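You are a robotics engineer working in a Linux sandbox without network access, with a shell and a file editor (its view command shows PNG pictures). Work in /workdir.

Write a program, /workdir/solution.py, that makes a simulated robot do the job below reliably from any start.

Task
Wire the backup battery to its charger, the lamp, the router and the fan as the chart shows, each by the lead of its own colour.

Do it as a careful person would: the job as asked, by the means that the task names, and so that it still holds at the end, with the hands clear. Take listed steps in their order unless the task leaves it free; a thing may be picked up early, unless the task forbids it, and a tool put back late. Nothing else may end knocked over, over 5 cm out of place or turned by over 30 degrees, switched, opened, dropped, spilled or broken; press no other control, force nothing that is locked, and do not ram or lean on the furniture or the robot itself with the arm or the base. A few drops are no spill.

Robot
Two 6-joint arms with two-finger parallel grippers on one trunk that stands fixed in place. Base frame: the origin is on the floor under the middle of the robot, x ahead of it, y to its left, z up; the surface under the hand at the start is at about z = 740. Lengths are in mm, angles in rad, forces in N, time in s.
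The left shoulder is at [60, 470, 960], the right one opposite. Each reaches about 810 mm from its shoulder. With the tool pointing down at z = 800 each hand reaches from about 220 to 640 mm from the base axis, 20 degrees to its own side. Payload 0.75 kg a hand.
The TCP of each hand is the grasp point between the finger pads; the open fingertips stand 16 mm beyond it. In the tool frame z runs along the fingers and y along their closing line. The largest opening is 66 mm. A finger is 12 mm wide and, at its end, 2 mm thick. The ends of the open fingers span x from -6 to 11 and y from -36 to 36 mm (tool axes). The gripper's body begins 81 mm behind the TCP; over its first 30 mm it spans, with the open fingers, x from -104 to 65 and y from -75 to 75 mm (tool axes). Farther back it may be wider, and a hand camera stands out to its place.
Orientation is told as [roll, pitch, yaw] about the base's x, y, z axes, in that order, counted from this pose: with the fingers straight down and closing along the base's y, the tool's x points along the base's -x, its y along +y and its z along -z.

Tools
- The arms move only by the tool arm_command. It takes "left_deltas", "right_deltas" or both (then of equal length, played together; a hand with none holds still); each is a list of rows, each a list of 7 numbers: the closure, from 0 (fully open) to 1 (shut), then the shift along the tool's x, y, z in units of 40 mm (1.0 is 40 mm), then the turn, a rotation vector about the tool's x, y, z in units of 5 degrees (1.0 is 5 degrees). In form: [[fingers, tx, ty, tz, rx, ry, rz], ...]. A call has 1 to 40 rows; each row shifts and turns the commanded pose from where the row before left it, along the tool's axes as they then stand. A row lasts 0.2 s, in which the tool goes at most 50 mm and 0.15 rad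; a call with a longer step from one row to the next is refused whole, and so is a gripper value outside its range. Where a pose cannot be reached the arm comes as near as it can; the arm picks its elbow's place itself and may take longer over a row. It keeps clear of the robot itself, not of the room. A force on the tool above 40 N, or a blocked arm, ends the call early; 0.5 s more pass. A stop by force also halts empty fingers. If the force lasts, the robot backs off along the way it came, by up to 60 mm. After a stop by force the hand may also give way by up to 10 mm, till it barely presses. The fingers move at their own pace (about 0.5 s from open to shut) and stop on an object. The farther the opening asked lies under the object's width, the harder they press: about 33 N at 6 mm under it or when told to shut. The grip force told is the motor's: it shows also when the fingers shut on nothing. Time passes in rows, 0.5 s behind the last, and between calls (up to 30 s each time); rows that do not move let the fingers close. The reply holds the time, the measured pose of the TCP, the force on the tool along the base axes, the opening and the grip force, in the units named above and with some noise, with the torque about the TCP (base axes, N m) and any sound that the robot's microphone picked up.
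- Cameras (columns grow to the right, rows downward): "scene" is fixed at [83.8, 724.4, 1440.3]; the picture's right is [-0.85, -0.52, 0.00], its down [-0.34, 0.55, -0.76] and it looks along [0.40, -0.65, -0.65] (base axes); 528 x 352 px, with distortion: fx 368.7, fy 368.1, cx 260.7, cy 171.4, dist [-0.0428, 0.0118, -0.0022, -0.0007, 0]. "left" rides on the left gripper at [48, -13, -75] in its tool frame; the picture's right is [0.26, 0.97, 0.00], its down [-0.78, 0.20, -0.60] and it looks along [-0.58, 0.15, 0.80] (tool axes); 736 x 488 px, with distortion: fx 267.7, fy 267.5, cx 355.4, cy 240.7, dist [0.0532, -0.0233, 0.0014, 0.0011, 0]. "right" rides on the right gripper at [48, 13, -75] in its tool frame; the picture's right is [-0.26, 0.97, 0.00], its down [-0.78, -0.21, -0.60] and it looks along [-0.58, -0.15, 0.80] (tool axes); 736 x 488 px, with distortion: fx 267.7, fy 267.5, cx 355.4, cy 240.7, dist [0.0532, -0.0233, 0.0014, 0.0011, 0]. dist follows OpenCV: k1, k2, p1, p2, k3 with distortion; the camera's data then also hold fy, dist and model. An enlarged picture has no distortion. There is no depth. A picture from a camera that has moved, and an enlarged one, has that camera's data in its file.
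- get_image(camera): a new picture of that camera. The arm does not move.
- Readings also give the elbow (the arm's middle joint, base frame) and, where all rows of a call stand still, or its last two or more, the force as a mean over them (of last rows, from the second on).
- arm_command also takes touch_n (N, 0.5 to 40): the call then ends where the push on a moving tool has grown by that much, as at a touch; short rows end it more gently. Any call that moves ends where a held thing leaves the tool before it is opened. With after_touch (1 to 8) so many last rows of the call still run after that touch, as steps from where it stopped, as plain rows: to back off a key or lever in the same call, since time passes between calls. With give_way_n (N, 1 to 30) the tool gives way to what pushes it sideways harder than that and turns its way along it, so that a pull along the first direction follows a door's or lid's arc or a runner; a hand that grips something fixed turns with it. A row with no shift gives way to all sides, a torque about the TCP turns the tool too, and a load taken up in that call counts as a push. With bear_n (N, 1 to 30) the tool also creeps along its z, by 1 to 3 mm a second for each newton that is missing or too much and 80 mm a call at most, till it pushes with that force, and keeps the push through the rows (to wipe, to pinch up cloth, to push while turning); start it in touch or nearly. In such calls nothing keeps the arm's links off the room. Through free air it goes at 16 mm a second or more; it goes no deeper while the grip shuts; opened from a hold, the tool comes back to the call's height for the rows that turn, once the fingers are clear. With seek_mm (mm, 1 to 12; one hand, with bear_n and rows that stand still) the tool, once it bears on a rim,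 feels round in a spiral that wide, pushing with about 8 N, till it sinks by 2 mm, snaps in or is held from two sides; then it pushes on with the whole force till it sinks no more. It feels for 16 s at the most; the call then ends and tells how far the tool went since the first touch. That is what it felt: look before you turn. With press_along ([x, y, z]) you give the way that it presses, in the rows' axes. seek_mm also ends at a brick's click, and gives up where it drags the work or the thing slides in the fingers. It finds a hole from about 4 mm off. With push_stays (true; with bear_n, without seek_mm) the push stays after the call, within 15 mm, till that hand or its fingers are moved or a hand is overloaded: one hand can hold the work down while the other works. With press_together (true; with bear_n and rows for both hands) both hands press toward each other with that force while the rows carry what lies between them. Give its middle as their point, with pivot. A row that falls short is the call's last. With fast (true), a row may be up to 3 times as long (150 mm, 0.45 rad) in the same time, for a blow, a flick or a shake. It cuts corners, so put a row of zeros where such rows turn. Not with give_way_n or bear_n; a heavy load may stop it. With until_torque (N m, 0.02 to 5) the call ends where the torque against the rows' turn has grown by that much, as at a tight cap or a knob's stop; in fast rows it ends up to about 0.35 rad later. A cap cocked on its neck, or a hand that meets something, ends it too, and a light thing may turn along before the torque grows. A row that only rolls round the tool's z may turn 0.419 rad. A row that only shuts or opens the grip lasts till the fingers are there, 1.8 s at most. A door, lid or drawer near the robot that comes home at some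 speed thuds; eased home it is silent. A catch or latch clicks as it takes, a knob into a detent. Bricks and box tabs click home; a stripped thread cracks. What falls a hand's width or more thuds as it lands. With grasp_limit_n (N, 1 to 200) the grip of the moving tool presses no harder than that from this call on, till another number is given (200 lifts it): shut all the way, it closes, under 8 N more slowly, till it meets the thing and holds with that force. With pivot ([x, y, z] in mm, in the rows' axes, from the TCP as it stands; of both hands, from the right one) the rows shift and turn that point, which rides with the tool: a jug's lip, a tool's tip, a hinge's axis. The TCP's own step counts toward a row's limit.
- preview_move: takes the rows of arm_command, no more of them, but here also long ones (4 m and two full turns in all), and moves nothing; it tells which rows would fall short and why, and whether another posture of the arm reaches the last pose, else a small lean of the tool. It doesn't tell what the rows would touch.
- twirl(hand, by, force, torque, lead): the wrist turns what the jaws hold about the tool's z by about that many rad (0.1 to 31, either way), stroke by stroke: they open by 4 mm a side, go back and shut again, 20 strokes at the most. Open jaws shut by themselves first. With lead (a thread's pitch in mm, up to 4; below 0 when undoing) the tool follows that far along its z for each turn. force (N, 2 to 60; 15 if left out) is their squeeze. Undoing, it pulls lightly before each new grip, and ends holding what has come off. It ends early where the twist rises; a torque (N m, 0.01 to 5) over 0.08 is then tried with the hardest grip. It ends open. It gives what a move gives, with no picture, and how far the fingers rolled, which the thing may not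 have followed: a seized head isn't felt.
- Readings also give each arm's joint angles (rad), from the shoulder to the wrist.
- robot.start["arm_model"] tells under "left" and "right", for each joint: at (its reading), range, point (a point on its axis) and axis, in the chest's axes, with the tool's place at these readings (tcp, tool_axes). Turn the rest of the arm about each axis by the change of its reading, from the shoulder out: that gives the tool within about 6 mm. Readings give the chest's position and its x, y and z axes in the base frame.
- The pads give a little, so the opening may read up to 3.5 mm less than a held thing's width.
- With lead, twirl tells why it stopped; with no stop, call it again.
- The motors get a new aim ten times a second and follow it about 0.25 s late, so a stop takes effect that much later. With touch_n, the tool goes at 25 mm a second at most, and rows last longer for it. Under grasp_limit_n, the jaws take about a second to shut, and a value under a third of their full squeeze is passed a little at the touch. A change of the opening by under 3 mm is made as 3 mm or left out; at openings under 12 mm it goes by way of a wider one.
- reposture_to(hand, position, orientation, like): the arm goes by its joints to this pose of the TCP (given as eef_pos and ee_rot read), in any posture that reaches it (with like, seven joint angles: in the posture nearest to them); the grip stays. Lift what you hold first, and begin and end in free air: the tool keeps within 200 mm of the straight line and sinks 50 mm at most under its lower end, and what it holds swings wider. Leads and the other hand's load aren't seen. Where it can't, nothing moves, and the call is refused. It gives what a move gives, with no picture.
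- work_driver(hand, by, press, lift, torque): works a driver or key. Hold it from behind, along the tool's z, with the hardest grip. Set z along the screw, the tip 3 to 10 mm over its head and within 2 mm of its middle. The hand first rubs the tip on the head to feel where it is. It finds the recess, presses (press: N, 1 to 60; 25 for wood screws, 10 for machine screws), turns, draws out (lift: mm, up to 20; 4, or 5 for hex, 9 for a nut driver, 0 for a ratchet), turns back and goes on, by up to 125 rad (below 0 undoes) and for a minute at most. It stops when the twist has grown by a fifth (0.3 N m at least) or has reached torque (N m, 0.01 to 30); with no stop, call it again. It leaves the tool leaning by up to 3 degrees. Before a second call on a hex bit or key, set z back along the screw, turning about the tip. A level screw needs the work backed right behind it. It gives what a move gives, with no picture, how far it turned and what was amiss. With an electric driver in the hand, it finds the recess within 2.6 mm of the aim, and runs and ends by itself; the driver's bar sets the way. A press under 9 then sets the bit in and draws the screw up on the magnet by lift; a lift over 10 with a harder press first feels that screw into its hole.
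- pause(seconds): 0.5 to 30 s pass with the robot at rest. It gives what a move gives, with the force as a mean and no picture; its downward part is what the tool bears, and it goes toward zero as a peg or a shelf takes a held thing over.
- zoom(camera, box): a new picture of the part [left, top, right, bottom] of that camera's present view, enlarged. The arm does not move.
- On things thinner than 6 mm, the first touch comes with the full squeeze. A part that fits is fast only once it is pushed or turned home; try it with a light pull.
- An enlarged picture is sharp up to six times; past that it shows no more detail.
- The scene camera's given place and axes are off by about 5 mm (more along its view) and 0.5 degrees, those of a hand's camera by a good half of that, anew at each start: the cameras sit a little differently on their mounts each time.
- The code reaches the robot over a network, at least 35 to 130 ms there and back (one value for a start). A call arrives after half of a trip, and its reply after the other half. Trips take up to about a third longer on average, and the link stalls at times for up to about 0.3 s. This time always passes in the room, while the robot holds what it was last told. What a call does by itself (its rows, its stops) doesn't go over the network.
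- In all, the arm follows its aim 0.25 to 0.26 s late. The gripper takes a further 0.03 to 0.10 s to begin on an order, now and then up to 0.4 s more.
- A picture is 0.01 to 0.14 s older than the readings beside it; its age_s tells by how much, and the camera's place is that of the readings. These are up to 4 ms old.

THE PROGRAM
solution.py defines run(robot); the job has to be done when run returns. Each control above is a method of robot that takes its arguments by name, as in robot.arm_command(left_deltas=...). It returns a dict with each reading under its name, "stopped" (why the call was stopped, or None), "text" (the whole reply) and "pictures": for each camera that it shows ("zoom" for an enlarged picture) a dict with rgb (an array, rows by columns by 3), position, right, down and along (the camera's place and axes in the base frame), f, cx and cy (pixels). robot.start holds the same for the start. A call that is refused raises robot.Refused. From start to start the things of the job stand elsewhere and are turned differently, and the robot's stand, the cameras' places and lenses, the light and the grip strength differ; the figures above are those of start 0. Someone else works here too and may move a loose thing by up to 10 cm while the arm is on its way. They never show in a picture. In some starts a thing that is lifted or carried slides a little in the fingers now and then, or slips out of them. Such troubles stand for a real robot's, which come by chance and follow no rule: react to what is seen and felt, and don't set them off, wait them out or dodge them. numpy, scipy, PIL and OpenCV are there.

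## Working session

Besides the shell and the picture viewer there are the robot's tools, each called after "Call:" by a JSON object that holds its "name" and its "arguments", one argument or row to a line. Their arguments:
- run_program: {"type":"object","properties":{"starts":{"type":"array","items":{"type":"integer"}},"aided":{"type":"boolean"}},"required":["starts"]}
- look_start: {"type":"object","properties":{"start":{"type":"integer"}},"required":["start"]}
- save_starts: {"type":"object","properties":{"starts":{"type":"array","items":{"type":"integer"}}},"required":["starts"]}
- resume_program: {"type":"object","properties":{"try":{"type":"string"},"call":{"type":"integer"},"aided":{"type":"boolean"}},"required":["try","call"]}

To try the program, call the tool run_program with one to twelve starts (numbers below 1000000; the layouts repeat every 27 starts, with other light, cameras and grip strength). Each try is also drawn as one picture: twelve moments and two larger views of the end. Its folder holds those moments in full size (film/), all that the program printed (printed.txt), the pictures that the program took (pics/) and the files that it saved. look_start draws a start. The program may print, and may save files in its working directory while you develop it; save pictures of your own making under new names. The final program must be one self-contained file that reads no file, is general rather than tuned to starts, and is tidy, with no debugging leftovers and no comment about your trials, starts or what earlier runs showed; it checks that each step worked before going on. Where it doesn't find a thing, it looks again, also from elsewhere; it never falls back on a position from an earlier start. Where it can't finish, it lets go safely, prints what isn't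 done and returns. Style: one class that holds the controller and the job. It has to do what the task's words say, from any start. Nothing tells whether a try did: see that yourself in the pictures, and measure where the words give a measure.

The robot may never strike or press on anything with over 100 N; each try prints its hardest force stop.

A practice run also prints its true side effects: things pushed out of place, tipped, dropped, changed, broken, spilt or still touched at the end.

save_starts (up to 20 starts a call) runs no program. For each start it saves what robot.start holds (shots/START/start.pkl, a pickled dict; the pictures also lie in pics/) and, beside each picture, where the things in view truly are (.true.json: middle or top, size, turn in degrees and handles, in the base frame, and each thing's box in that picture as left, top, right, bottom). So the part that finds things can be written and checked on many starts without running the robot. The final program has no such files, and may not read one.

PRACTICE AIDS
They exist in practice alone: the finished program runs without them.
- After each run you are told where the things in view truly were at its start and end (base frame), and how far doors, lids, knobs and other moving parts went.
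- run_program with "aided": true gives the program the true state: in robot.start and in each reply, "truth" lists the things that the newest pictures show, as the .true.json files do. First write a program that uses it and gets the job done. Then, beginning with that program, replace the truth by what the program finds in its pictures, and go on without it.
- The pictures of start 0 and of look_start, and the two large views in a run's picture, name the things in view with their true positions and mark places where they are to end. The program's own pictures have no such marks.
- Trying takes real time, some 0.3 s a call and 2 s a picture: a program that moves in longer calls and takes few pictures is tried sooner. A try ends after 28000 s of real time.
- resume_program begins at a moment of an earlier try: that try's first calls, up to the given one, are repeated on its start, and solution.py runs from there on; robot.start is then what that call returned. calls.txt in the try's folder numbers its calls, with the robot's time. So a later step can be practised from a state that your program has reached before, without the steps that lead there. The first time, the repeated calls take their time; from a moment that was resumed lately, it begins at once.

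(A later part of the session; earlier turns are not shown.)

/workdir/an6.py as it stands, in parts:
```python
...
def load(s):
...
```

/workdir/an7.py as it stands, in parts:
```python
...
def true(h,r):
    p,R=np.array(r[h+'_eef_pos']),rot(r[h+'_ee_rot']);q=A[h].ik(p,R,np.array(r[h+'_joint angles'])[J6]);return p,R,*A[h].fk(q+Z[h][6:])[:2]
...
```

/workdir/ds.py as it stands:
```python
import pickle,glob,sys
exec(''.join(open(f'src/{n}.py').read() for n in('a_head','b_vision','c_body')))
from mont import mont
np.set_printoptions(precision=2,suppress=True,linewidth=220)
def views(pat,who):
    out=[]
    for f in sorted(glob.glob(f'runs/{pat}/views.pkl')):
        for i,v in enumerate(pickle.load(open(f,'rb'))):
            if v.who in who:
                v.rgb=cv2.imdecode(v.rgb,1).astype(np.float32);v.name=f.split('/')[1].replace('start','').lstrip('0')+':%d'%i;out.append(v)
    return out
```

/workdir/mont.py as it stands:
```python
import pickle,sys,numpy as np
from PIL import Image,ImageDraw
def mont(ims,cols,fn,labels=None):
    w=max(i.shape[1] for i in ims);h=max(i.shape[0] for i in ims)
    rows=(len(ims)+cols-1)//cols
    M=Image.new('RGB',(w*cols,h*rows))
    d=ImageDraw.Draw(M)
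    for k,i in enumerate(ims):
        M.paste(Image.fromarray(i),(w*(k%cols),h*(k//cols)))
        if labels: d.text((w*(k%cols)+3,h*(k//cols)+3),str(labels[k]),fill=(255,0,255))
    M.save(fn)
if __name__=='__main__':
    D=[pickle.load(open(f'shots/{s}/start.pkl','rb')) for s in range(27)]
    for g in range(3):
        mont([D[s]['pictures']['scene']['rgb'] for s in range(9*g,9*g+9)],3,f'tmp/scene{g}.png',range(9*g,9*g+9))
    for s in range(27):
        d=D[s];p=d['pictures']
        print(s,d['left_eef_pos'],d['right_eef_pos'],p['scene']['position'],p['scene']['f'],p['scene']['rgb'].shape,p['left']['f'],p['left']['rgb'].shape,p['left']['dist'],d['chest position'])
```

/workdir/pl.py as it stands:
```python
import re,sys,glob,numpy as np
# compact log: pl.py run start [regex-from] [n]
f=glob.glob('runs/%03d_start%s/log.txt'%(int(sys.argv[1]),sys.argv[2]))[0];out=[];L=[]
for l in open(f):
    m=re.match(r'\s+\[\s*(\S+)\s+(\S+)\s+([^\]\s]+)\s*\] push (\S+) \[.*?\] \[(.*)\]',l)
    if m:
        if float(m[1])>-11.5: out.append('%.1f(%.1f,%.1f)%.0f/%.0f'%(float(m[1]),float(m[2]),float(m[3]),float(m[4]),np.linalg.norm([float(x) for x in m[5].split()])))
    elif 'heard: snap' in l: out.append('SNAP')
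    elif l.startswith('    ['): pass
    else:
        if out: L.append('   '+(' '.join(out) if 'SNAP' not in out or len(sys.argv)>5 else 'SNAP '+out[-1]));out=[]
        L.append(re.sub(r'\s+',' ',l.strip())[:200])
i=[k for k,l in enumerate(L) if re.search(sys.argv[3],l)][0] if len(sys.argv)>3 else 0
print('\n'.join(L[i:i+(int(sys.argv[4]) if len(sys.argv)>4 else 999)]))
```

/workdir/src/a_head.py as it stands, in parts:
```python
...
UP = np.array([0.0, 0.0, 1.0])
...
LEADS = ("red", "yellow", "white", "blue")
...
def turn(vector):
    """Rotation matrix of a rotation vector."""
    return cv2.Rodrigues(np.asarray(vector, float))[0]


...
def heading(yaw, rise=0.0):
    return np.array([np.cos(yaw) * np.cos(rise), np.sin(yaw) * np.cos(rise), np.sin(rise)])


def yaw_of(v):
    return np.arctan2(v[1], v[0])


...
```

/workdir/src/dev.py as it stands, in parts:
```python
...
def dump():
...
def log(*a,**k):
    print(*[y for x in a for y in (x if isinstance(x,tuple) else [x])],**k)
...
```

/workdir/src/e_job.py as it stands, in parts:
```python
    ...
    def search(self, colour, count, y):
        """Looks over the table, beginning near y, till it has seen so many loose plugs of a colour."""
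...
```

```bash
cd /workdir && ls runs/030_start67/ov | sed -n 17,75p | tr '\n' ' '; cat mo.py ov.py; python pl.py 30 67 't 1061' 30 | cut -c1-170
```

```text
016_search_l_73.jpg 017_search_r_80.jpg 018_search_l_86.jpg 019_hover_l_97.jpg 020_measure_l_113.jpg 021_measure_l_116.jpg 022_sight_socket_l_118.jpg 023_search_l_162.jpg 024_haul_l_166.jpg 025_haul_l_168.jpg 026_haul_l_170.jpg 027_search_l_202.jpg 028_hover_l_209.jpg 029_measure_l_233.jpg 030_search_l_248.jpg 031_hover_l_255.jpg 032_measure_l_278.jpg 033_measure_l_281.jpg 034_sight_socket_l_283.jpg 035_search_l_323.jpg 036_hover_l_331.jpg 037_measure_l_347.jpg 038_measure_l_351.jpg 039_sight_socket_l_353.jpg 040_search_l_390.jpg 041_hover_l_396.jpg 042_search_l_419.jpg 043_hover_l_425.jpg 044_search_l_448.jpg 045_haul_l_452.jpg 046_haul_l_454.jpg 047_haul_l_456.jpg 048_search_l_459.jpg 049_hover_l_465.jpg 050_search_l_485.jpg 051_haul_l_488.jpg 052_haul_l_490.jpg 053_haul_l_492.jpg 054_search_l_495.jpg 055_hover_l_500.jpg 056_search_l_521.jpg 057_haul_l_524.jpg 058_haul_l_526.jpg 059_haul_l_528.jpg 060_search_r_535.jpg 061_hover_r_543.jpg 062_measure_r_559.jpg 063_measure_r_562.jpg 064_sight_socket_r_564.jpg 065_search_r_596.jpg 066_search_r_599.jpg 067_hover_r_606.jpg 068_measure_r_622.jpg 069_measure_r_626.jpg 070_sight_socket_r_629.jpg 071_search_r_666.jpg 072_search_r_668.jpg 073_hover_r_677.jpg 074_measure_r_694.jpg # mo.py run start:i,j,k ...
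from mont import *
import glob,sys
F=[glob.glob('runs/%03d_start%s/ov/%03d_*'%(int(sys.argv[1]),a.split(':')[0],int(i)))[0] for a in sys.argv[2:] for i in a.split(':')[1].split(',')]
c=3 if len(F)>4 else 2;W=540 if c==3 else 736
mont([np.array(Image.open(f).resize((W,W*2//3),Image.LANCZOS)) for f in F],c,'tmp/a.png',[f[5:] for f in F])
import sys,glob,re
from mont import *
run=sorted(glob.glob('runs/%03d_start%s'%(int(sys.argv[1].split('_')[0]),sys.argv[1].split('_')[1] if '_' in sys.argv[1] else '*')))[0]
F=sorted(glob.glob(run+'/ov/*.jpg'));s=sys.argv[2]
if re.match(r'^[-\d:]+$',s) and ':' in s: F=eval('F['+s+']')
elif re.match(r'^[-\d,]+$',s): F=[F[int(i)] for i in s.split(',')]
else: F=[f for f in F if re.search(s,f.split('/')[-1])]
cols=int(sys.argv[3]) if len(sys.argv)>3 else 3;W=min(736,1500//cols)
mont([np.array(Image.open(f).resize((W,W*2//3),Image.LANCZOS)) for f in F],cols,'tmp/a.png',[f.split('/')[-1][:-4] for f in F]);print(len(F))
== 3 yellow left t 1061.1 [501.16 108.88 745.97] [ 0.65 0.76 -0. ] 0.35 47.8 [ 0.83 0.83 1.12 -0.37 1.09 1.35]
hover [500.18 108.98 746.71] moved [-0.94 0.06 0.94] 0.9
down [3.84 3.43 3.06 2.42 2.02 1.75 0.8 0.89]
cross [-74. -36.] 0 [ 0.91 -3.47 0.89] skew -0.5
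grip 11.5 32.4
held [-14.73 -1.23 19.73] change [ 1.74 -1.23 -1.11] [ 1. -0. -0.01] 0.93
entry 1.5 -0.4 [ 0.86 0.75 1.35 -0.17 0.52 1.17]
held [-14.66 -1.24 19.56] change [-0.12 -0.01 0.13] [1. 0. 0.] 0.95
ring [-0.41 0.87 0.44] 1.0 0.58
   SNAP -0.3(-0.6,1.1)23/34
seen 7 0.97 0.0
seen 6 1.0 0.9
seen 5 0.99 0.0
seen 4 1.0 0.6
seen 3 1.0 -0.3
seen 2 1.0 1.7
seen 1 1.0 -0.1
seen 0 1.0 0.6
All four leads are plugged in.
```

```bash
cd /workdir && python mo.py 30 67:23,27,30,40,41,45
```

```text
(no output)
```

View /workdir/tmp/a.png

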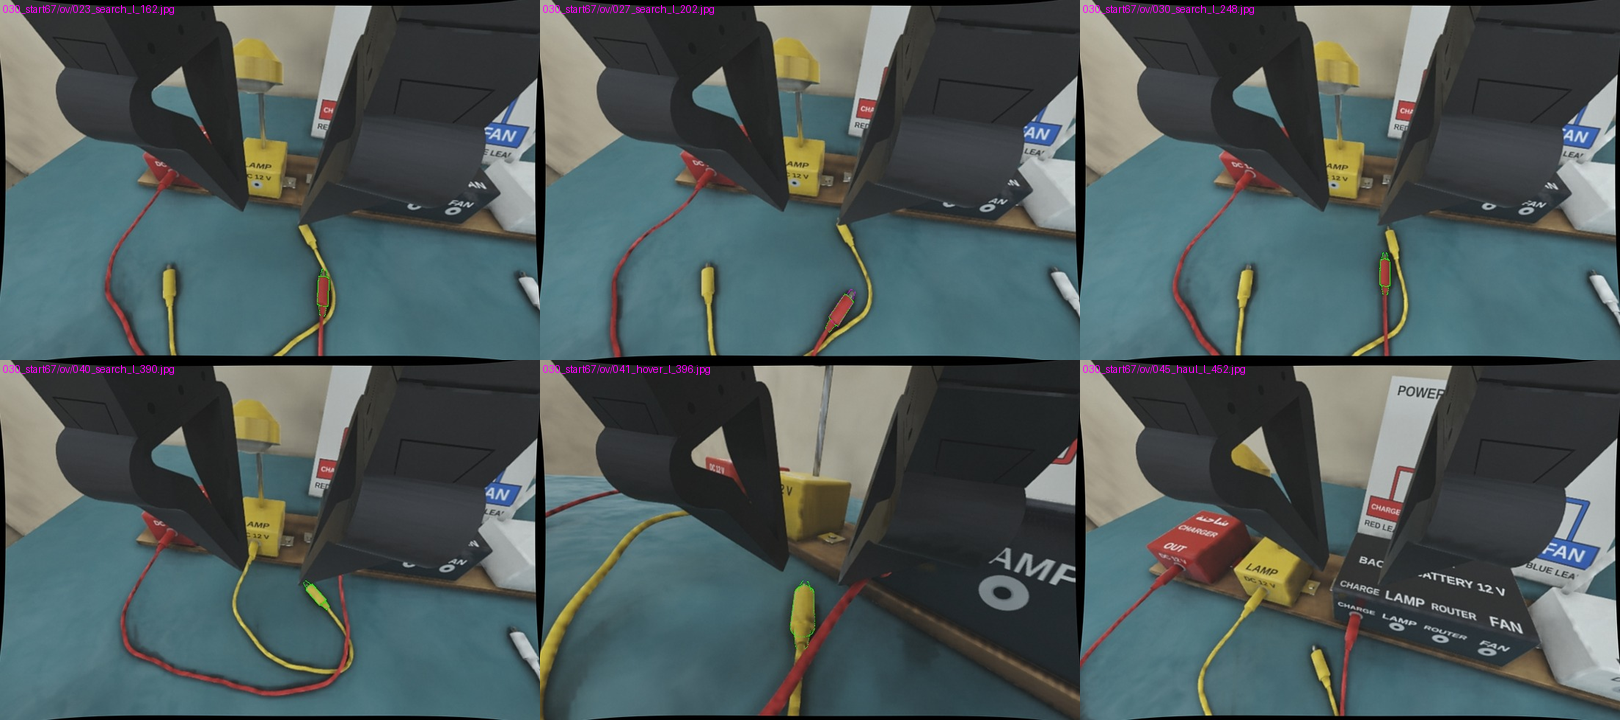

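```bash
cd /workdir && python pl.py 30 53 '== 3' 60 | cut -c1-170; ls runs/030_start53/ov | sed -n 38,80p | tr '\n' ' '
```

```text
== 3 yellow left t 307.5 [487.22 128.78 747. ] [ 0.65 0.76 -0.01] 0.45 6.1 [ 0.87 0.89 1.03 -0.46 1.33 1.86]
hover [487.1 128.07 746.23] moved [-0.17 -0.67 -0.79] 0.93
down [ 3.05 2.85 1.75 0.04 0.05 -0.15]
cross [-84. -57.] 0 [ 2.4 -0.61 -0.15] skew -0.0
grip 11.7 23.6
held [-11.47 0.81 20.75] change [-1.04 0.81 -0.93] [ 1. -0. -0.02] 0.93
entry 1.0 -0.3 [ 0.92 0.7 1.44 -0.37 0.51 1.24]
held [-11.22 0.78 20.33] change [-0.4 -0.03 0.26] [ 1. 0. -0.] 0.93
ring [ 0.64 0.26 -0.6 ] 1.0 0.62
   SNAP -0.8(0.2,0.4)14/34
== 6 white right t 379.6 [ 465.13 -336.07 746.47] [ 0.92 0.4 -0.01] 0.35 6.3 [ 0.3 0.28 2.13 0.11 0.38 -0.21]
hover [ 463.88 -336.99 746.6 ] moved [-1.22 -0.96 0.33] 1.0
down [ 1.28 1. -1.31]
cross 0 [ 0.34 0.16 -1.31] skew -0.0
grip 11.7 24.0
held [-13.1 0.1 16.28] change [-0.96 0.1 1.57] [ 1. -0.01 -0.02] 0.92
entry 0.6 0.0 [ 0.7 0.43 1.91 -0.46 0.57 1.09]
held [-13.06 0.13 16.28] change [-0.04 0.03 -0.02] [ 1. 0. -0.] 0.92
ring [-0.48 0.01 -0.05] 1.0 0.32
   SNAP -0.9(-0.0,0.2)15/29
The white lead: its cord lies where no hand can take it.
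The white lead: its cord lies where no hand can take it.
The white lead: its cord lies where no hand can take it.
== 4 white right t 477.9 [ 393.14 -139.24 746.83] [ 0.97 -0.23 -0.01] 0.55 60.6 [ 1.04 0.5 1.81 -0.76 0.81 1.81]
hover [ 391.36 -137.79 747.39] moved [-1.75 1.54 0.87] 0.97
down [ 2.81 0.03 -0.03 -0.91]
cross [-27. 17.] 0 [ 0.78 2.31 -0.91] skew 0.0
grip 12.1 23.5
held [-12.35 -0.06 21.44] change [-0.28 -0.06 1.13] [ 1. -0. -0.01] 0.95
entry 0.6 0.2 [ 0.98 0.71 1.45 -0.67 0.62 1.56]
held [-12.19 -0.04 21.24] change [-0.24 0.02 0.09] [ 1. -0. -0.] 0.93
ring [ 0.43 -0.65 0.3 ] 1.0 0.71
   SNAP -1.3(-0.1,0.5)29/38
>> t=546 stopped in row 3 (right hand): the force on the tool passed its limit at 40 N (the readings are from after the stop); the commanded pose is now the measured one
   -1.6(0.2,0.7)30/0
== 7 blue right t 555.5 [ 430.6 -433.9 745.28] [ 0.62 -0.79 -0.02] 0.65 11.8 [ 0.49 0.32 2.23 -1.03 0.77 2.22]
hover [ 428.49 -433.13 745.96] moved [-2.14 0.74 0.57] 0.89
down [ 2.22 -0.07 -0.62 -1.71]
cross 0 [ 1.54 0.47 -1.71] skew 0.0
grip 11.7 24.0
held [-10.58 0.02 22.58] change [-1.63 0.02 1.4 ] [ 1. -0.01 -0.02] 0.95
entry 0.2 -0.2 [ 0.55 0.28 2.35 -1.58 0.49 1.97]
held [-10.06 0.11 21.81] change [-0.89 0.08 0.27] [ 1. -0. -0.01] 0.9
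ring [-1.14 0.35 -0.09] 0.69 0.85
   SNAP -1.5(-0.1,0.1)18/30
The blue lead: its cord lies where no hand can take it.
haul right t 659.4 [514.96 51.5 746.07] [-0.06 1. -0.01] [467.58 -26.11 757.95] [345.89 -71.79 765.95] 24.0 18.4
down [5.08 5.23 2.76 2.57 3.17]
grip 3.1 24.1
== 5 blue right t 697.6 [389.79 12.04 746.58] [-0.14 0.99 -0.01] 0.55 1.9 [ 0.8 0.72 1.4 0.63 0.77 -1.32]
hover [389.55 12.11 747.04] moved [-0.36 0.07 0.94] 0.87
down [ 1.58 -0.49 -0.66 -0.65]
cross [-103. -68.] 0 [-0.85 0.04 -0.65] skew -0.0
grip 11.7 24.2
held [-11.31 0.25 20.34] change [-1.74 0.25 1.53] [ 1. 0. -0.07] 0.89
entry 0.4 0.1 [ 0.96 0.63 1.63 2.28 -0.63 -1.46]
>> refused [ 0.8 0.6 1.75 1.25 0.29 -1.49] [ 0.91 0.57 1.81 1.82 -0.22 -1.52]
held [-11.07 0.56 19.52] change [-0.67 0.31 0.53] [1. 0.01 0. ] 0.84
ring [-0.1 -0.37 0.28] 0.71 0.94
   SNAP -3.1(0.4,0.7)12/21
037_measure_l_335.jpg 038_sight_socket_l_338.jpg 039_search_r_379.jpg 040_hover_r_387.jpg 041_measure_r_402.jpg 042_measure_r_406.jpg 043_sight_socket_r_409.jpg 044_search_r_444.jpg 045_haul_r_448.jpg 046_haul_r_451.jpg 047_haul_r_453.jpg 048_search_r_455.jpg 049_haul_r_459.jpg 050_haul_r_462.jpg 051_haul_r_464.jpg 052_search_r_467.jpg 053_haul_r_470.jpg 054_haul_r_473.jpg 055_haul_r_475.jpg 056_search_r_477.jpg 057_hover_r_485.jpg 058_measure_r_505.jpg 059_measure_r_508.jpg 060_sight_socket_r_511.jpg 061_search_r_555.jpg 062_hover_r_562.jpg 063_measure_r_579.jpg 064_measure_r_583.jpg 065_sight_socket_r_585.jpg 066_search_r_623.jpg 067_haul_l_631.jpg 068_haul_l_633.jpg 069_haul_l_635.jpg 070_search_r_643.jpg 071_haul_l_651.jpg 072_haul_l_653.jpg 073_haul_l_655.jpg 074_search_r_697.jpg 075_hover_r_706.jpg 076_measure_r_722.jpg 077_measure_r_730.jpg 078_sight_socket_r_733.jpg 079_plug_at_r_772.jpg 
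```

```bash
cd /workdir && python mo.py 30 53:39,44,46,61,66,68
```

```text
(no output)
```

View /workdir/tmp/a.png

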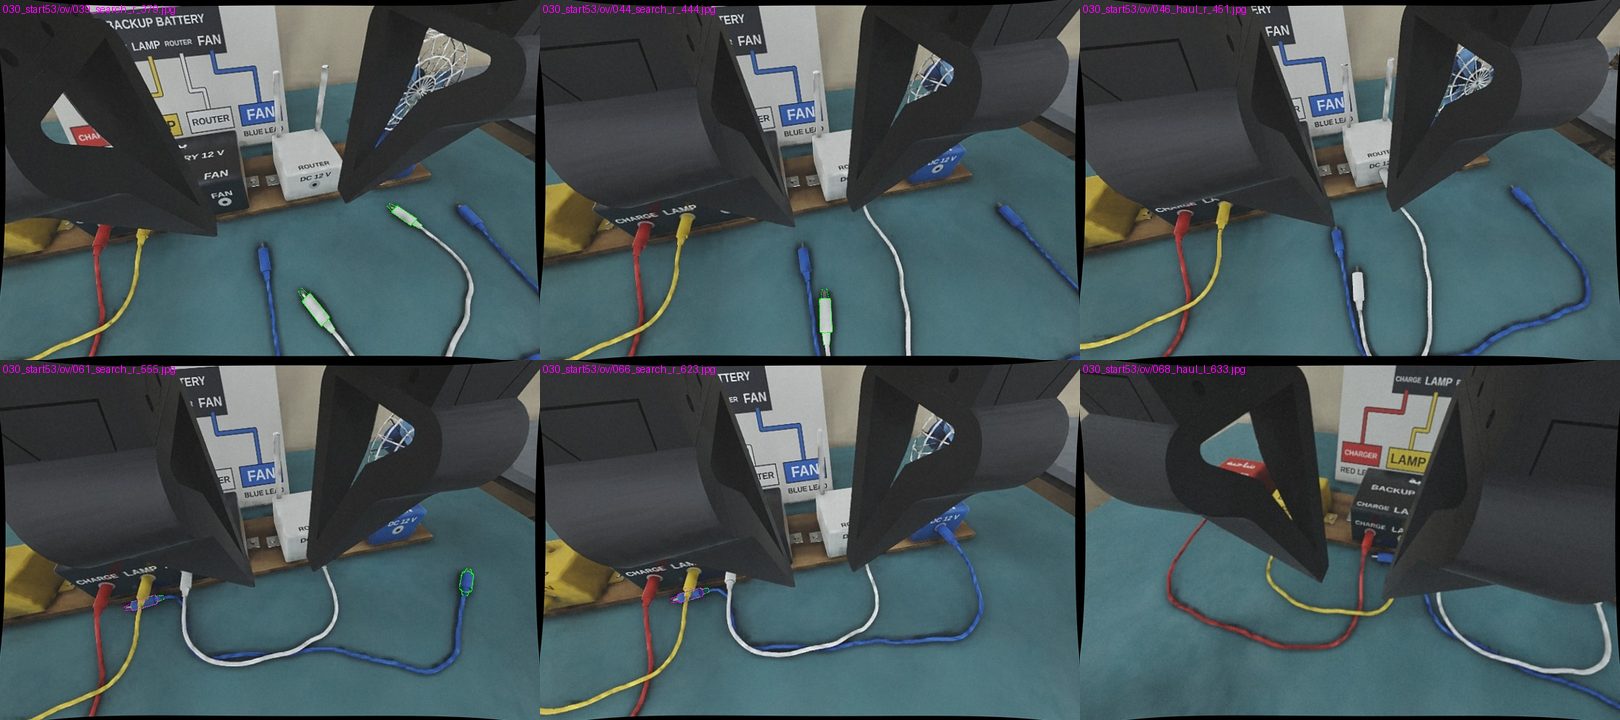

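```bash
cd /workdir && cat > lay.py <<'E'
from ds import *
import json,re
import matplotlib
E
python -c "import matplotlib" ; cat > lay.py <<'E'
from ds import *
import json,re
B={}
for f in sorted(glob.glob('runs/02[4-8]_*/log.txt')+glob.glob('runs/03*/log.txt')):
    s=int(re.search(r'start(\d+)',f)[1]);L=open(f).read()
    m=re.findall(r'^\d+ \[(.*?)\]',L,re.M)
    if not m: continue
    e=B.setdefault(s%27,dict(ev=[]))
    try: S=pickle.load(open(f[:-7]+'views.pkl','rb'))[-1].sockets if 'b' not in e else None
    except Exception: S=None
    if S: e['b']=np.r_[(S[3][0]+S[4][0])/2,yaw_of(S[0][1])]
    ev=''
    for l in L.split('\n'):
        if l.startswith('=='): ev+=l[3]
        elif l.startswith('haul'): ev+='H'
        elif l.startswith('entry inf'): ev+='L'
        elif l.startswith('The'): ev+={'another':'c','something':'u','its':'n'}.get(l.split(': ')[1].split()[0],'x')
    if int(f[5:8])>=26: e['ev'].append(f[6:8]+':'+ev)
pickle.dump({k:v['b'] for k,v in B.items()},open('tmp/boards.pkl','wb'))
for s in range(27):
    b=B[s]['b'];T=json.load(open('shots/%d/pics/000_scene.true.json'%s))['things'];o=[]
    for c in LEADS:
        P=[]
        for t in T:
            if t['name']==c+' plug':
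                y=np.radians(t['yaw']+90);p=(np.array(t['centre'])+heading(y)*18-b[:3])@turn(UP*b[3]);P.append('%4d,%4d'%(p[0],p[1]))
        o.append(c[0]+' '+' '.join(P))
    print('%2d'%s,' | '.join(o),' '.join(B[s]['ev']))
E
python lay.py
```

```text
 0 r  -93, 371 -131,  63 | y  -53, 308 -125, 131 | w -121,-344  -65,-163 | b  -47,-360 -103, -56 26:20136475
 1 r -127, 273  -85, -34 | y -123, 348  -61, 169 | w -169,-322  -80,-155 | b  -95,-402 -103, -92 27:20316457
 2 r -113, 391  -65,  85 | y -102, 308 -149, 120 | w  -43,-310 -103,-130 | b -120,-397  -43, -97 27:02136475
 3 r -101, 365  -35,  62 | y -135, 223 -166,  35 | w -152,-202  -85, -22 | b  -58,-378 -108, -71 26:0231647HH5
 4 r -206, 363  -70,  85 | y  -88, 337  -65, 149 | w -155,-296 -128,-116 | b  -58,-286 -127,  15 27:02134657
 5 r -183, 329 -160,  25 | y  -88, 305  -63, 117 | w  -89,-312  -59,-140 | b  -93,-422  -49,-115 27:20136475
 6 r  -32, 405  -30,  95 | y  -75, 277 -134, 103 | w  -69,-193  -43,  -4 | b  -58,-416  -94,-108 26:20134675
 7 r -180, 333 -171,  29 | y  -88, 279  -97,  90 | w  -99,-301  -87,-110 | b  -77,-367  -59, -59 27:201HH36457
 8 r  -49, 357  -37,  48 | y  -53, 306 -157, 145 | w -125,-197  -99,  -9 | b  -98,-360 -131, -52 27:20134675
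 9 r  -90, 277  -49, -30 | y  -94, 234 -106,  50 | w  -71,-297  -36,-110 | b  -38,-372 -113, -71 26:2031647HH5
10 r  -89, 390  -47,  83 | y -108, 166 -193,  -4 | w -122,-318 -117,-129 | b -114,-379  -97, -69 27:20316475
11 r -113, 390  -37,  90 | y  -87, 344  -36, 160 | w  -40,-336  -47,-146 | b  -43,-375 -124, -76 27:02136457 30:02136475
12 r  -96, 282  -77, -26 | y -112, 201 -223,  47 | w -122,-304  -43,-131 | b  -73,-378  -70, -69 27:2013L36475
13 r  -96, 408 -109,  98 | y -135, 296  -38, 132 | w  -72,-350  -66,-159 | b  -89,-241 -205,  44 27:0HH2136475 28:0HH2136475 30:0H2L213u3un3un3un64573un3un3un3un3
14 r  -25, 361  -46,  57 | y  -46, 282  -93,  99 | w -138,-308  -87,-125 | b  -46,-269 -125,  29 26:2031645HH7 28:2031645HH7 30:20316457
15 r  -49, 374  -93,  71 | y -139, 218 -113,  29 | w  -65,-310  -50,-122 | b  -35, -82 27:20316457
16 r -123, 375 -100,  66 | y -128, 176 -224,  12 | w -114,-212  -47, -34 | b  -65,-416  -85,-107 26:2013L36457
17 r  -54, 375  -95,  67 | y  -78, 322 -105, 133 | w  -68,-293 -115,-109 | b -168,-337 -107, -34 26:20316475
18 r -156, 362  -97,  58 | y  -38, 302 -114, 128 | w  -53,-318 -109,-137 | b -177,-351  -88, -54 27:20136475c5LHH5 30:20316475
19 r  -61, 277 -136, -23 | y -158, 297  -80, 127 | w -135,-313  -67,-153 | b  -56,-398  -58, -88 28:20316457
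20 r -109, 395  -86,  86 | y  -28, 188  -74,   4 | w -103,-284 -119,-116 | b -128,-370  -41, -71 28:2031647HH5 28:2031647HH5 30:50231647
21 r -127, 268 -130, -41 | y  -66, 196 -164,  32 | w  -75,-324 -102,-153 | b  -32,-402  -27, -93 28:2x031647HHuHHxHHunHHuHHuHHx4HH5xx 28:2031647nnnnnHHxnnnnnHHxHHuHHxHHxnnnnnnnnxnnnnnnnnx 30:520316x467 30:52031647
22 r  -51, 374 -101,  69 | y  -84, 294 -144, 114 | w -157,-334  -67,-167 | b -120,-372 -124, -62 26:20136475
23 r  -57, 272 -128, -29 | y  -34, 335  -89, 153 | w -109,-310  -47,-129 | b  -43,-266  -52,  44 28:2031647HH5 28:203x1647HH5x 30:50H21c31647 30:50H21x31647
24 r -176, 339  -61,  52 | y  -81, 306 -113, 119 | w -117,-308  -87,-133 | b  -99,-385  -43, -78 26:02136457 28:20x0136457 30:52013647
25 r -118, 374 -135,  65 | y  -36, 342  -52, 153 | w  -78,-197 -180, -37 | b  -65,-291 -125,  11 26:021c314657 28:021c3x14657xxxx 30:021c1cH314657
26 r  -56, 382 -159,  90 | y  -74, 326  -37, 139 | w  -46,-327 -130,-157 | b  -67,-428  -61,-118 26:20136n475 28:20136n475 30:20136nnn47nH5Traceback (most recent call last):
  File "<string>", line 1, in <module>
    import matplotlib
ModuleNotFoundError: No module named 'matplotlib'
```

```bash
cd /workdir && python hv.py '[(30,67,(45,46,47),"yellow",3),(30,53,(45,46,47),"white",4),(30,53,(66,67,68,69),"blue",5),(30,53,(70,71,72,73),"blue",5)]' 1 | sed 's/namespace//; s/np.float64//g; s/array//g' | cut -c1-170
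```

```text
30 67 plug [-43.65 116.45 -35.19] 44 pick [(7.2), inf]
   55 [460.    62.   746.12] 48 [2.8] (end=([451.74,  90.84, 746.12]), yaw=(0.3439398933205213), cost=(inf))
   95 [436.    45.   746.12] 9 [3.] (end=([427.74,  73.84, 746.12]), yaw=(0.4413917800684356), cost=(inf))
   105 [429.    45.   746.12] 1 [3.] (end=([420.74,  73.84, 746.12]), yaw=(0.4072846740250785), cost=(inf))
   115 [419.    45.   746.12] -12 [3.] (end=([410.74,  73.84, 746.12]), yaw=(0.3664180463587819), cost=(inf))
   125 [410.    49.   746.12] -25 [2.2] (end=([401.74,  77.84, 746.12]), yaw=(0.29955730191199154), cost=(inf))
   135 [402.    63.   746.12] -71 [1.] (end=([393.74,  91.84, 746.12]), yaw=(0.15442367382721076), cost=(inf))
   145 [398.    72.   746.12] -72 [2.8] (end=([389.74, 100.84, 746.12]), yaw=(0.06926571389964636), cost=(inf))
   155 [397.    75.   746.12] -75 [4.] (end=([388.74, 103.84, 746.12]), yaw=(0.0420733703276088), cost=(inf))
   165 [395.    84.   746.12] -85 [6.59] (end=([386.74, 112.84, 746.12]), yaw=(-0.03720867343703552), cost=(inf))
   175 [395.    96.   746.12] -85 [10.79] (end=([386.74, 124.84, 746.12]), yaw=(-0.14106773374960122), cost=(inf))
   185 [393.   108.   746.12] -86 [12.98] (end=([384.74, 136.84, 746.12]), yaw=(-0.23796416933384704), cost=(inf))
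   195 [393.   113.   746.12] -89 [14.58] (end=([384.74, 141.84, 746.12]), yaw=(-0.2780748071494614), cost=(inf))
   205 [393.   120.   746.12] -94 [16.38] (end=([384.74, 148.84, 746.12]), yaw=(-0.33270192113316566), cost=(inf))
   215 [395.   133.   746.12] -100 [22.18] (end=([386.74, 161.84, 746.12]), yaw=(-0.4353386745987493), cost=(inf))
   225 [396.   138.   746.12] -102 [24.17] (end=([387.74, 166.84, 746.12]), yaw=(-0.4741839437664236), cost=(inf))
   235 [398.   147.   746.12] -107 [27.] (end=([389.74, 175.84, 746.12]), yaw=(-0.5427310598001589), cost=(inf))
   245 [405.   163.   746.12] -117 [30.38] (end=([396.74, 191.84, 746.12]), yaw=(-0.6726785722866442), cost=(inf))
67 its cord lies where no hand can take it
30 53 plug [-129.38 -133.9   -34.94] -11 pick [inf, (0.6)]
   55 [ 346.   -128.    746.15] -7 [5.] (end=([342.15, -98.25, 746.15]), yaw=(-0.6631396249274826), cost=(inf))
   65 [ 337.   -127.    746.15] -7 [4.] (end=([333.15, -97.25, 746.15]), yaw=(-0.5978488947934791), cost=(inf))
   75 [ 322.   -126.    746.15] 3 [2.] (end=([318.15, -96.25, 746.15]), yaw=(-0.5093105986455945), cost=(inf))
   85 [ 319.   -126.    746.15] 7 [2.] (end=([315.15, -96.25, 746.15]), yaw=(-0.4928317737666875), cost=(inf))
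   95 [ 308.   -129.    746.15] 24 [3.] (end=([304.15, -99.25, 746.15]), yaw=(-0.4121399938522962), cost=(inf))
   105 [ 298.   -136.    746.15] 45 [4.] (end=([ 294.15, -106.25,  746.15]), yaw=(-0.3120125140488609), cost=(inf))
   115 [ 291.   -149.    746.15] 73 [2.] (end=([ 287.15, -119.25,  746.15]), yaw=(-0.1770108154110042), cost=(inf))
   125 [ 290.   -155.    746.15] 83 [2.] (end=([ 286.15, -125.25,  746.15]), yaw=(-0.12065757174161529), cost=(inf))
   135 [ 290.   -165.    746.15] 101 [2.] (end=([ 286.15, -135.25,  746.15]), yaw=(-0.02795941288607238), cost=(inf))
   145 [ 293.   -173.    746.15] 113 [2.8] (end=([ 289.15, -143.25,  746.15]), yaw=(0.047963583321963044), cost=(inf))
   155 [ 302.   -187.    746.15] 128 [7.59] (end=([ 298.15, -157.25,  746.15]), yaw=(0.19700148325864075), cost=(inf))
   165 [ 313.   -197.    746.15] 145 [19.98] (end=([ 309.15, -167.25,  746.15]), yaw=(0.33169723570131493), cost=(inf))
   175 [ 323.   -203.    746.15] 152 [31.17] (end=([ 319.15, -173.25,  746.15]), yaw=(0.4407487585252179), cost=(inf))
   185 [ 332.   -208.    746.15] 154 [41.15] (end=([ 328.15, -178.25,  746.15]), yaw=(0.5502757115287448), cost=(inf))
   195 [ 341.   -213.    746.15] 151 [51.13] (end=([ 337.15, -183.25,  746.15]), yaw=(0.675157312737536), cost=(inf))
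   205 [ 346.   -216.    746.15] 151 [56.73] (end=([ 342.15, -186.25,  746.15]), yaw=(0.7531283884124593), cost=(inf))
   215 [ 354.   -221.    746.15] 154 [65.54] (end=([ 350.15, -191.25,  746.15]), yaw=(0.8868871443996423), cost=(inf))
   225 [ 368.   -226.    746.15] 165 [50.56] (end=([ 364.15, -196.25,  746.15]), yaw=(1.1043472696636445), cost=(inf))
   235 [ 371.   -227.    746.15] 164 [47.36] (end=([ 367.15, -197.25,  746.15]), yaw=(1.1528370090153912), cost=(inf))
   245 [ 387.   -233.    746.15] 155 [30.18] (end=([ 383.15, -203.25,  746.15]), yaw=(1.415082090891513), cost=(inf))
53 its cord lies where no hand can take it
30 53 plug [-16.77  60.11 -34.78] 98 pick [inf, inf]
   55 [516.     4.   746.15] 80 [1.] (end=([512.15,  33.75, 746.15]), yaw=(1.4611624089428497), cost=(inf))
   65 [509.    -9.   746.15] 51 [6.59] (end=([505.15,  20.75, 746.15]), yaw=(1.283832064921421), cost=(inf))
   75 [495.   -19.   746.15] 29 [0.] (end=([491.15,  10.75, 746.15]), yaw=(1.0522278712190187), cost=(inf))
   85 [487.   -22.   746.15] 16 [0.] (end=([483.15,   7.75, 746.15]), yaw=(0.9490388722456006), cost=(inf))
   95 [475.   -24.   746.15] 12 [0.] (end=([471.15,   5.75, 746.15]), yaw=(0.8105719598371967), cost=(inf))
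   105 [465.   -27.   746.15] 15 [2.] (end=([461.15,   2.75, 746.15]), yaw=(0.7380499437159308), cost=(inf))
   115 [457.   -29.   746.15] 15 [2.] (end=([453.15,   0.75, 746.15]), yaw=(0.6885241235416524), cost=(inf))
   125 [453.   -30.   746.15] 15 [2.] (end=([449.15,  -0.25, 746.15]), yaw=(0.6670976806591126), cost=(inf))
   135 [440.   -35.   746.15] 26 [0.] (end=([436.15,  -5.25, 746.15]), yaw=(0.6242106991737172), cost=(inf))
   145 [433.   -40.   746.15] 33 [0.] (end=([429.15, -10.25, 746.15]), yaw=(0.6238848793223705), cost=(inf))
   155 [425.   -47.   746.15] 42 [0.] (end=([421.15, -17.25, 746.15]), yaw=(0.632635173479831), cost=(inf))
   165 [417.   -61.   746.15] 76 [0.] (end=([413.15, -31.25, 746.15]), yaw=(0.6830959158944926), cost=(inf))
   175 [416.   -74.   746.15] 83 [0.] (end=([412.15, -44.25, 746.15]), yaw=(0.7509677247796013), cost=(inf))
   185 [415.   -80.   746.15] 79 [1.] (end=([411.15, -50.25, 746.15]), yaw=(0.7766486635978153), cost=(inf))
   195 [413.   -89.   746.15] 77 [2.8] (end=([409.15, -59.25, 746.15]), yaw=(0.8096526760377252), cost=(inf))
   205 [ 410.   -101.    746.15] 77 [3.] (end=([406.15, -71.25, 746.15]), yaw=(0.8471305992427421), cost=(inf))
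   215 [ 409.   -104.    746.15] 78 [2.] (end=([405.15, -74.25, 746.15]), yaw=(0.8545895853265237), cost=(inf))
   225 [ 407.   -113.    746.15] 79 [1.] (end=([403.15, -83.25, 746.15]), yaw=(0.8798801341083037), cost=(inf))
   245 [ 397.   -135.    746.15] 81 [1.] (end=([ 393.15, -105.25,  746.15]), yaw=(0.9118600421873215), cost=(inf))
53 its cord lies where no hand can take it
30 53 plug [-16.54  59.76 -35.02] 96 pick [inf, inf]
   55 [514.    -3.   746.15] 65 [1.] (end=([510.15,  26.75, 746.15]), yaw=(1.39974077150848), cost=(inf))
   65 [504.   -12.   746.15] 45 [12.] (end=([374.12,  -6.53, 746.15]), yaw=(0.3864071506900812), cost=(12.896998359435312))
   75 [501.   -15.   746.15] 42 [9.] (end=([391.1 , -10.37, 746.15]), yaw=(0.4589668622393418), cost=(14.959207615029413))
   85 [489.   -21.   746.15] 18 [3.2] (end=([485.15,   8.75, 746.15]), yaw=(0.9619278121298465), cost=(inf))
   95 [476.   -24.   746.15] 13 [0.] (end=([472.15,   5.75, 746.15]), yaw=(0.8157490180935814), cost=(inf))
   105 [468.   -26.   746.15] 14 [0.] (end=([464.15,   3.75, 746.15]), yaw=(0.7506774252573258), cost=(inf))
   115 [455.   -30.   746.15] 15 [0.] (end=([451.15,  -0.25, 746.15]), yaw=(0.6772143381690054), cost=(inf))
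   125 [446.   -33.   746.15] 19 [0.] (end=([442.15,  -3.25, 746.15]), yaw=(0.6404895000104767), cost=(inf))
   135 [443.   -34.   746.15] 22 [0.] (end=([439.15,  -4.25, 746.15]), yaw=(0.6298259013560096), cost=(inf))
   145 [428.   -44.   746.15] 37 [0.] (end=([424.15, -14.25, 746.15]), yaw=(0.6230318851089134), cost=(inf))
   155 [425.   -47.   746.15] 42 [0.] (end=([421.15, -17.25, 746.15]), yaw=(0.6289887719224647), cost=(inf))
   165 [417.   -60.   746.15] 73 [0.] (end=([413.15, -30.25, 746.15]), yaw=(0.6738746635430641), cost=(inf))
   175 [416.   -75.   746.15] 83 [0.] (end=([412.15, -45.25, 746.15]), yaw=(0.7532433545843761), cost=(inf))
   185 [414.   -84.   746.15] 78 [1.] (end=([410.15, -54.25, 746.15]), yaw=(0.7884454620660323), cost=(inf))
   195 [413.   -90.   746.15] 77 [2.2] (end=([409.15, -60.25, 746.15]), yaw=(0.8115063220650922), cost=(inf))
   205 [411.   -97.   746.15] 77 [2.2] (end=([407.15, -67.25, 746.15]), yaw=(0.832670010702766), cost=(inf))
   215 [ 409.   -105.    746.15] 79 [2.] (end=([405.15, -75.25, 746.15]), yaw=(0.8561222563974191), cost=(inf))
   225 [ 408.   -114.    746.15] 78 [2.] (end=([404.15, -84.25, 746.15]), yaw=(0.8856841882976243), cost=(inf))
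   235 [ 398.   -126.    746.15] 81 [1.] (end=([394.15, -96.25, 746.15]), yaw=(0.8848912197393999), cost=(inf))
   245 [ 397.   -132.    746.15] 82 [2.2] (end=([ 393.15, -102.25,  746.15]), yaw=(0.9004181898985995), cost=(inf))
53 its cord lies where no hand can take it
```

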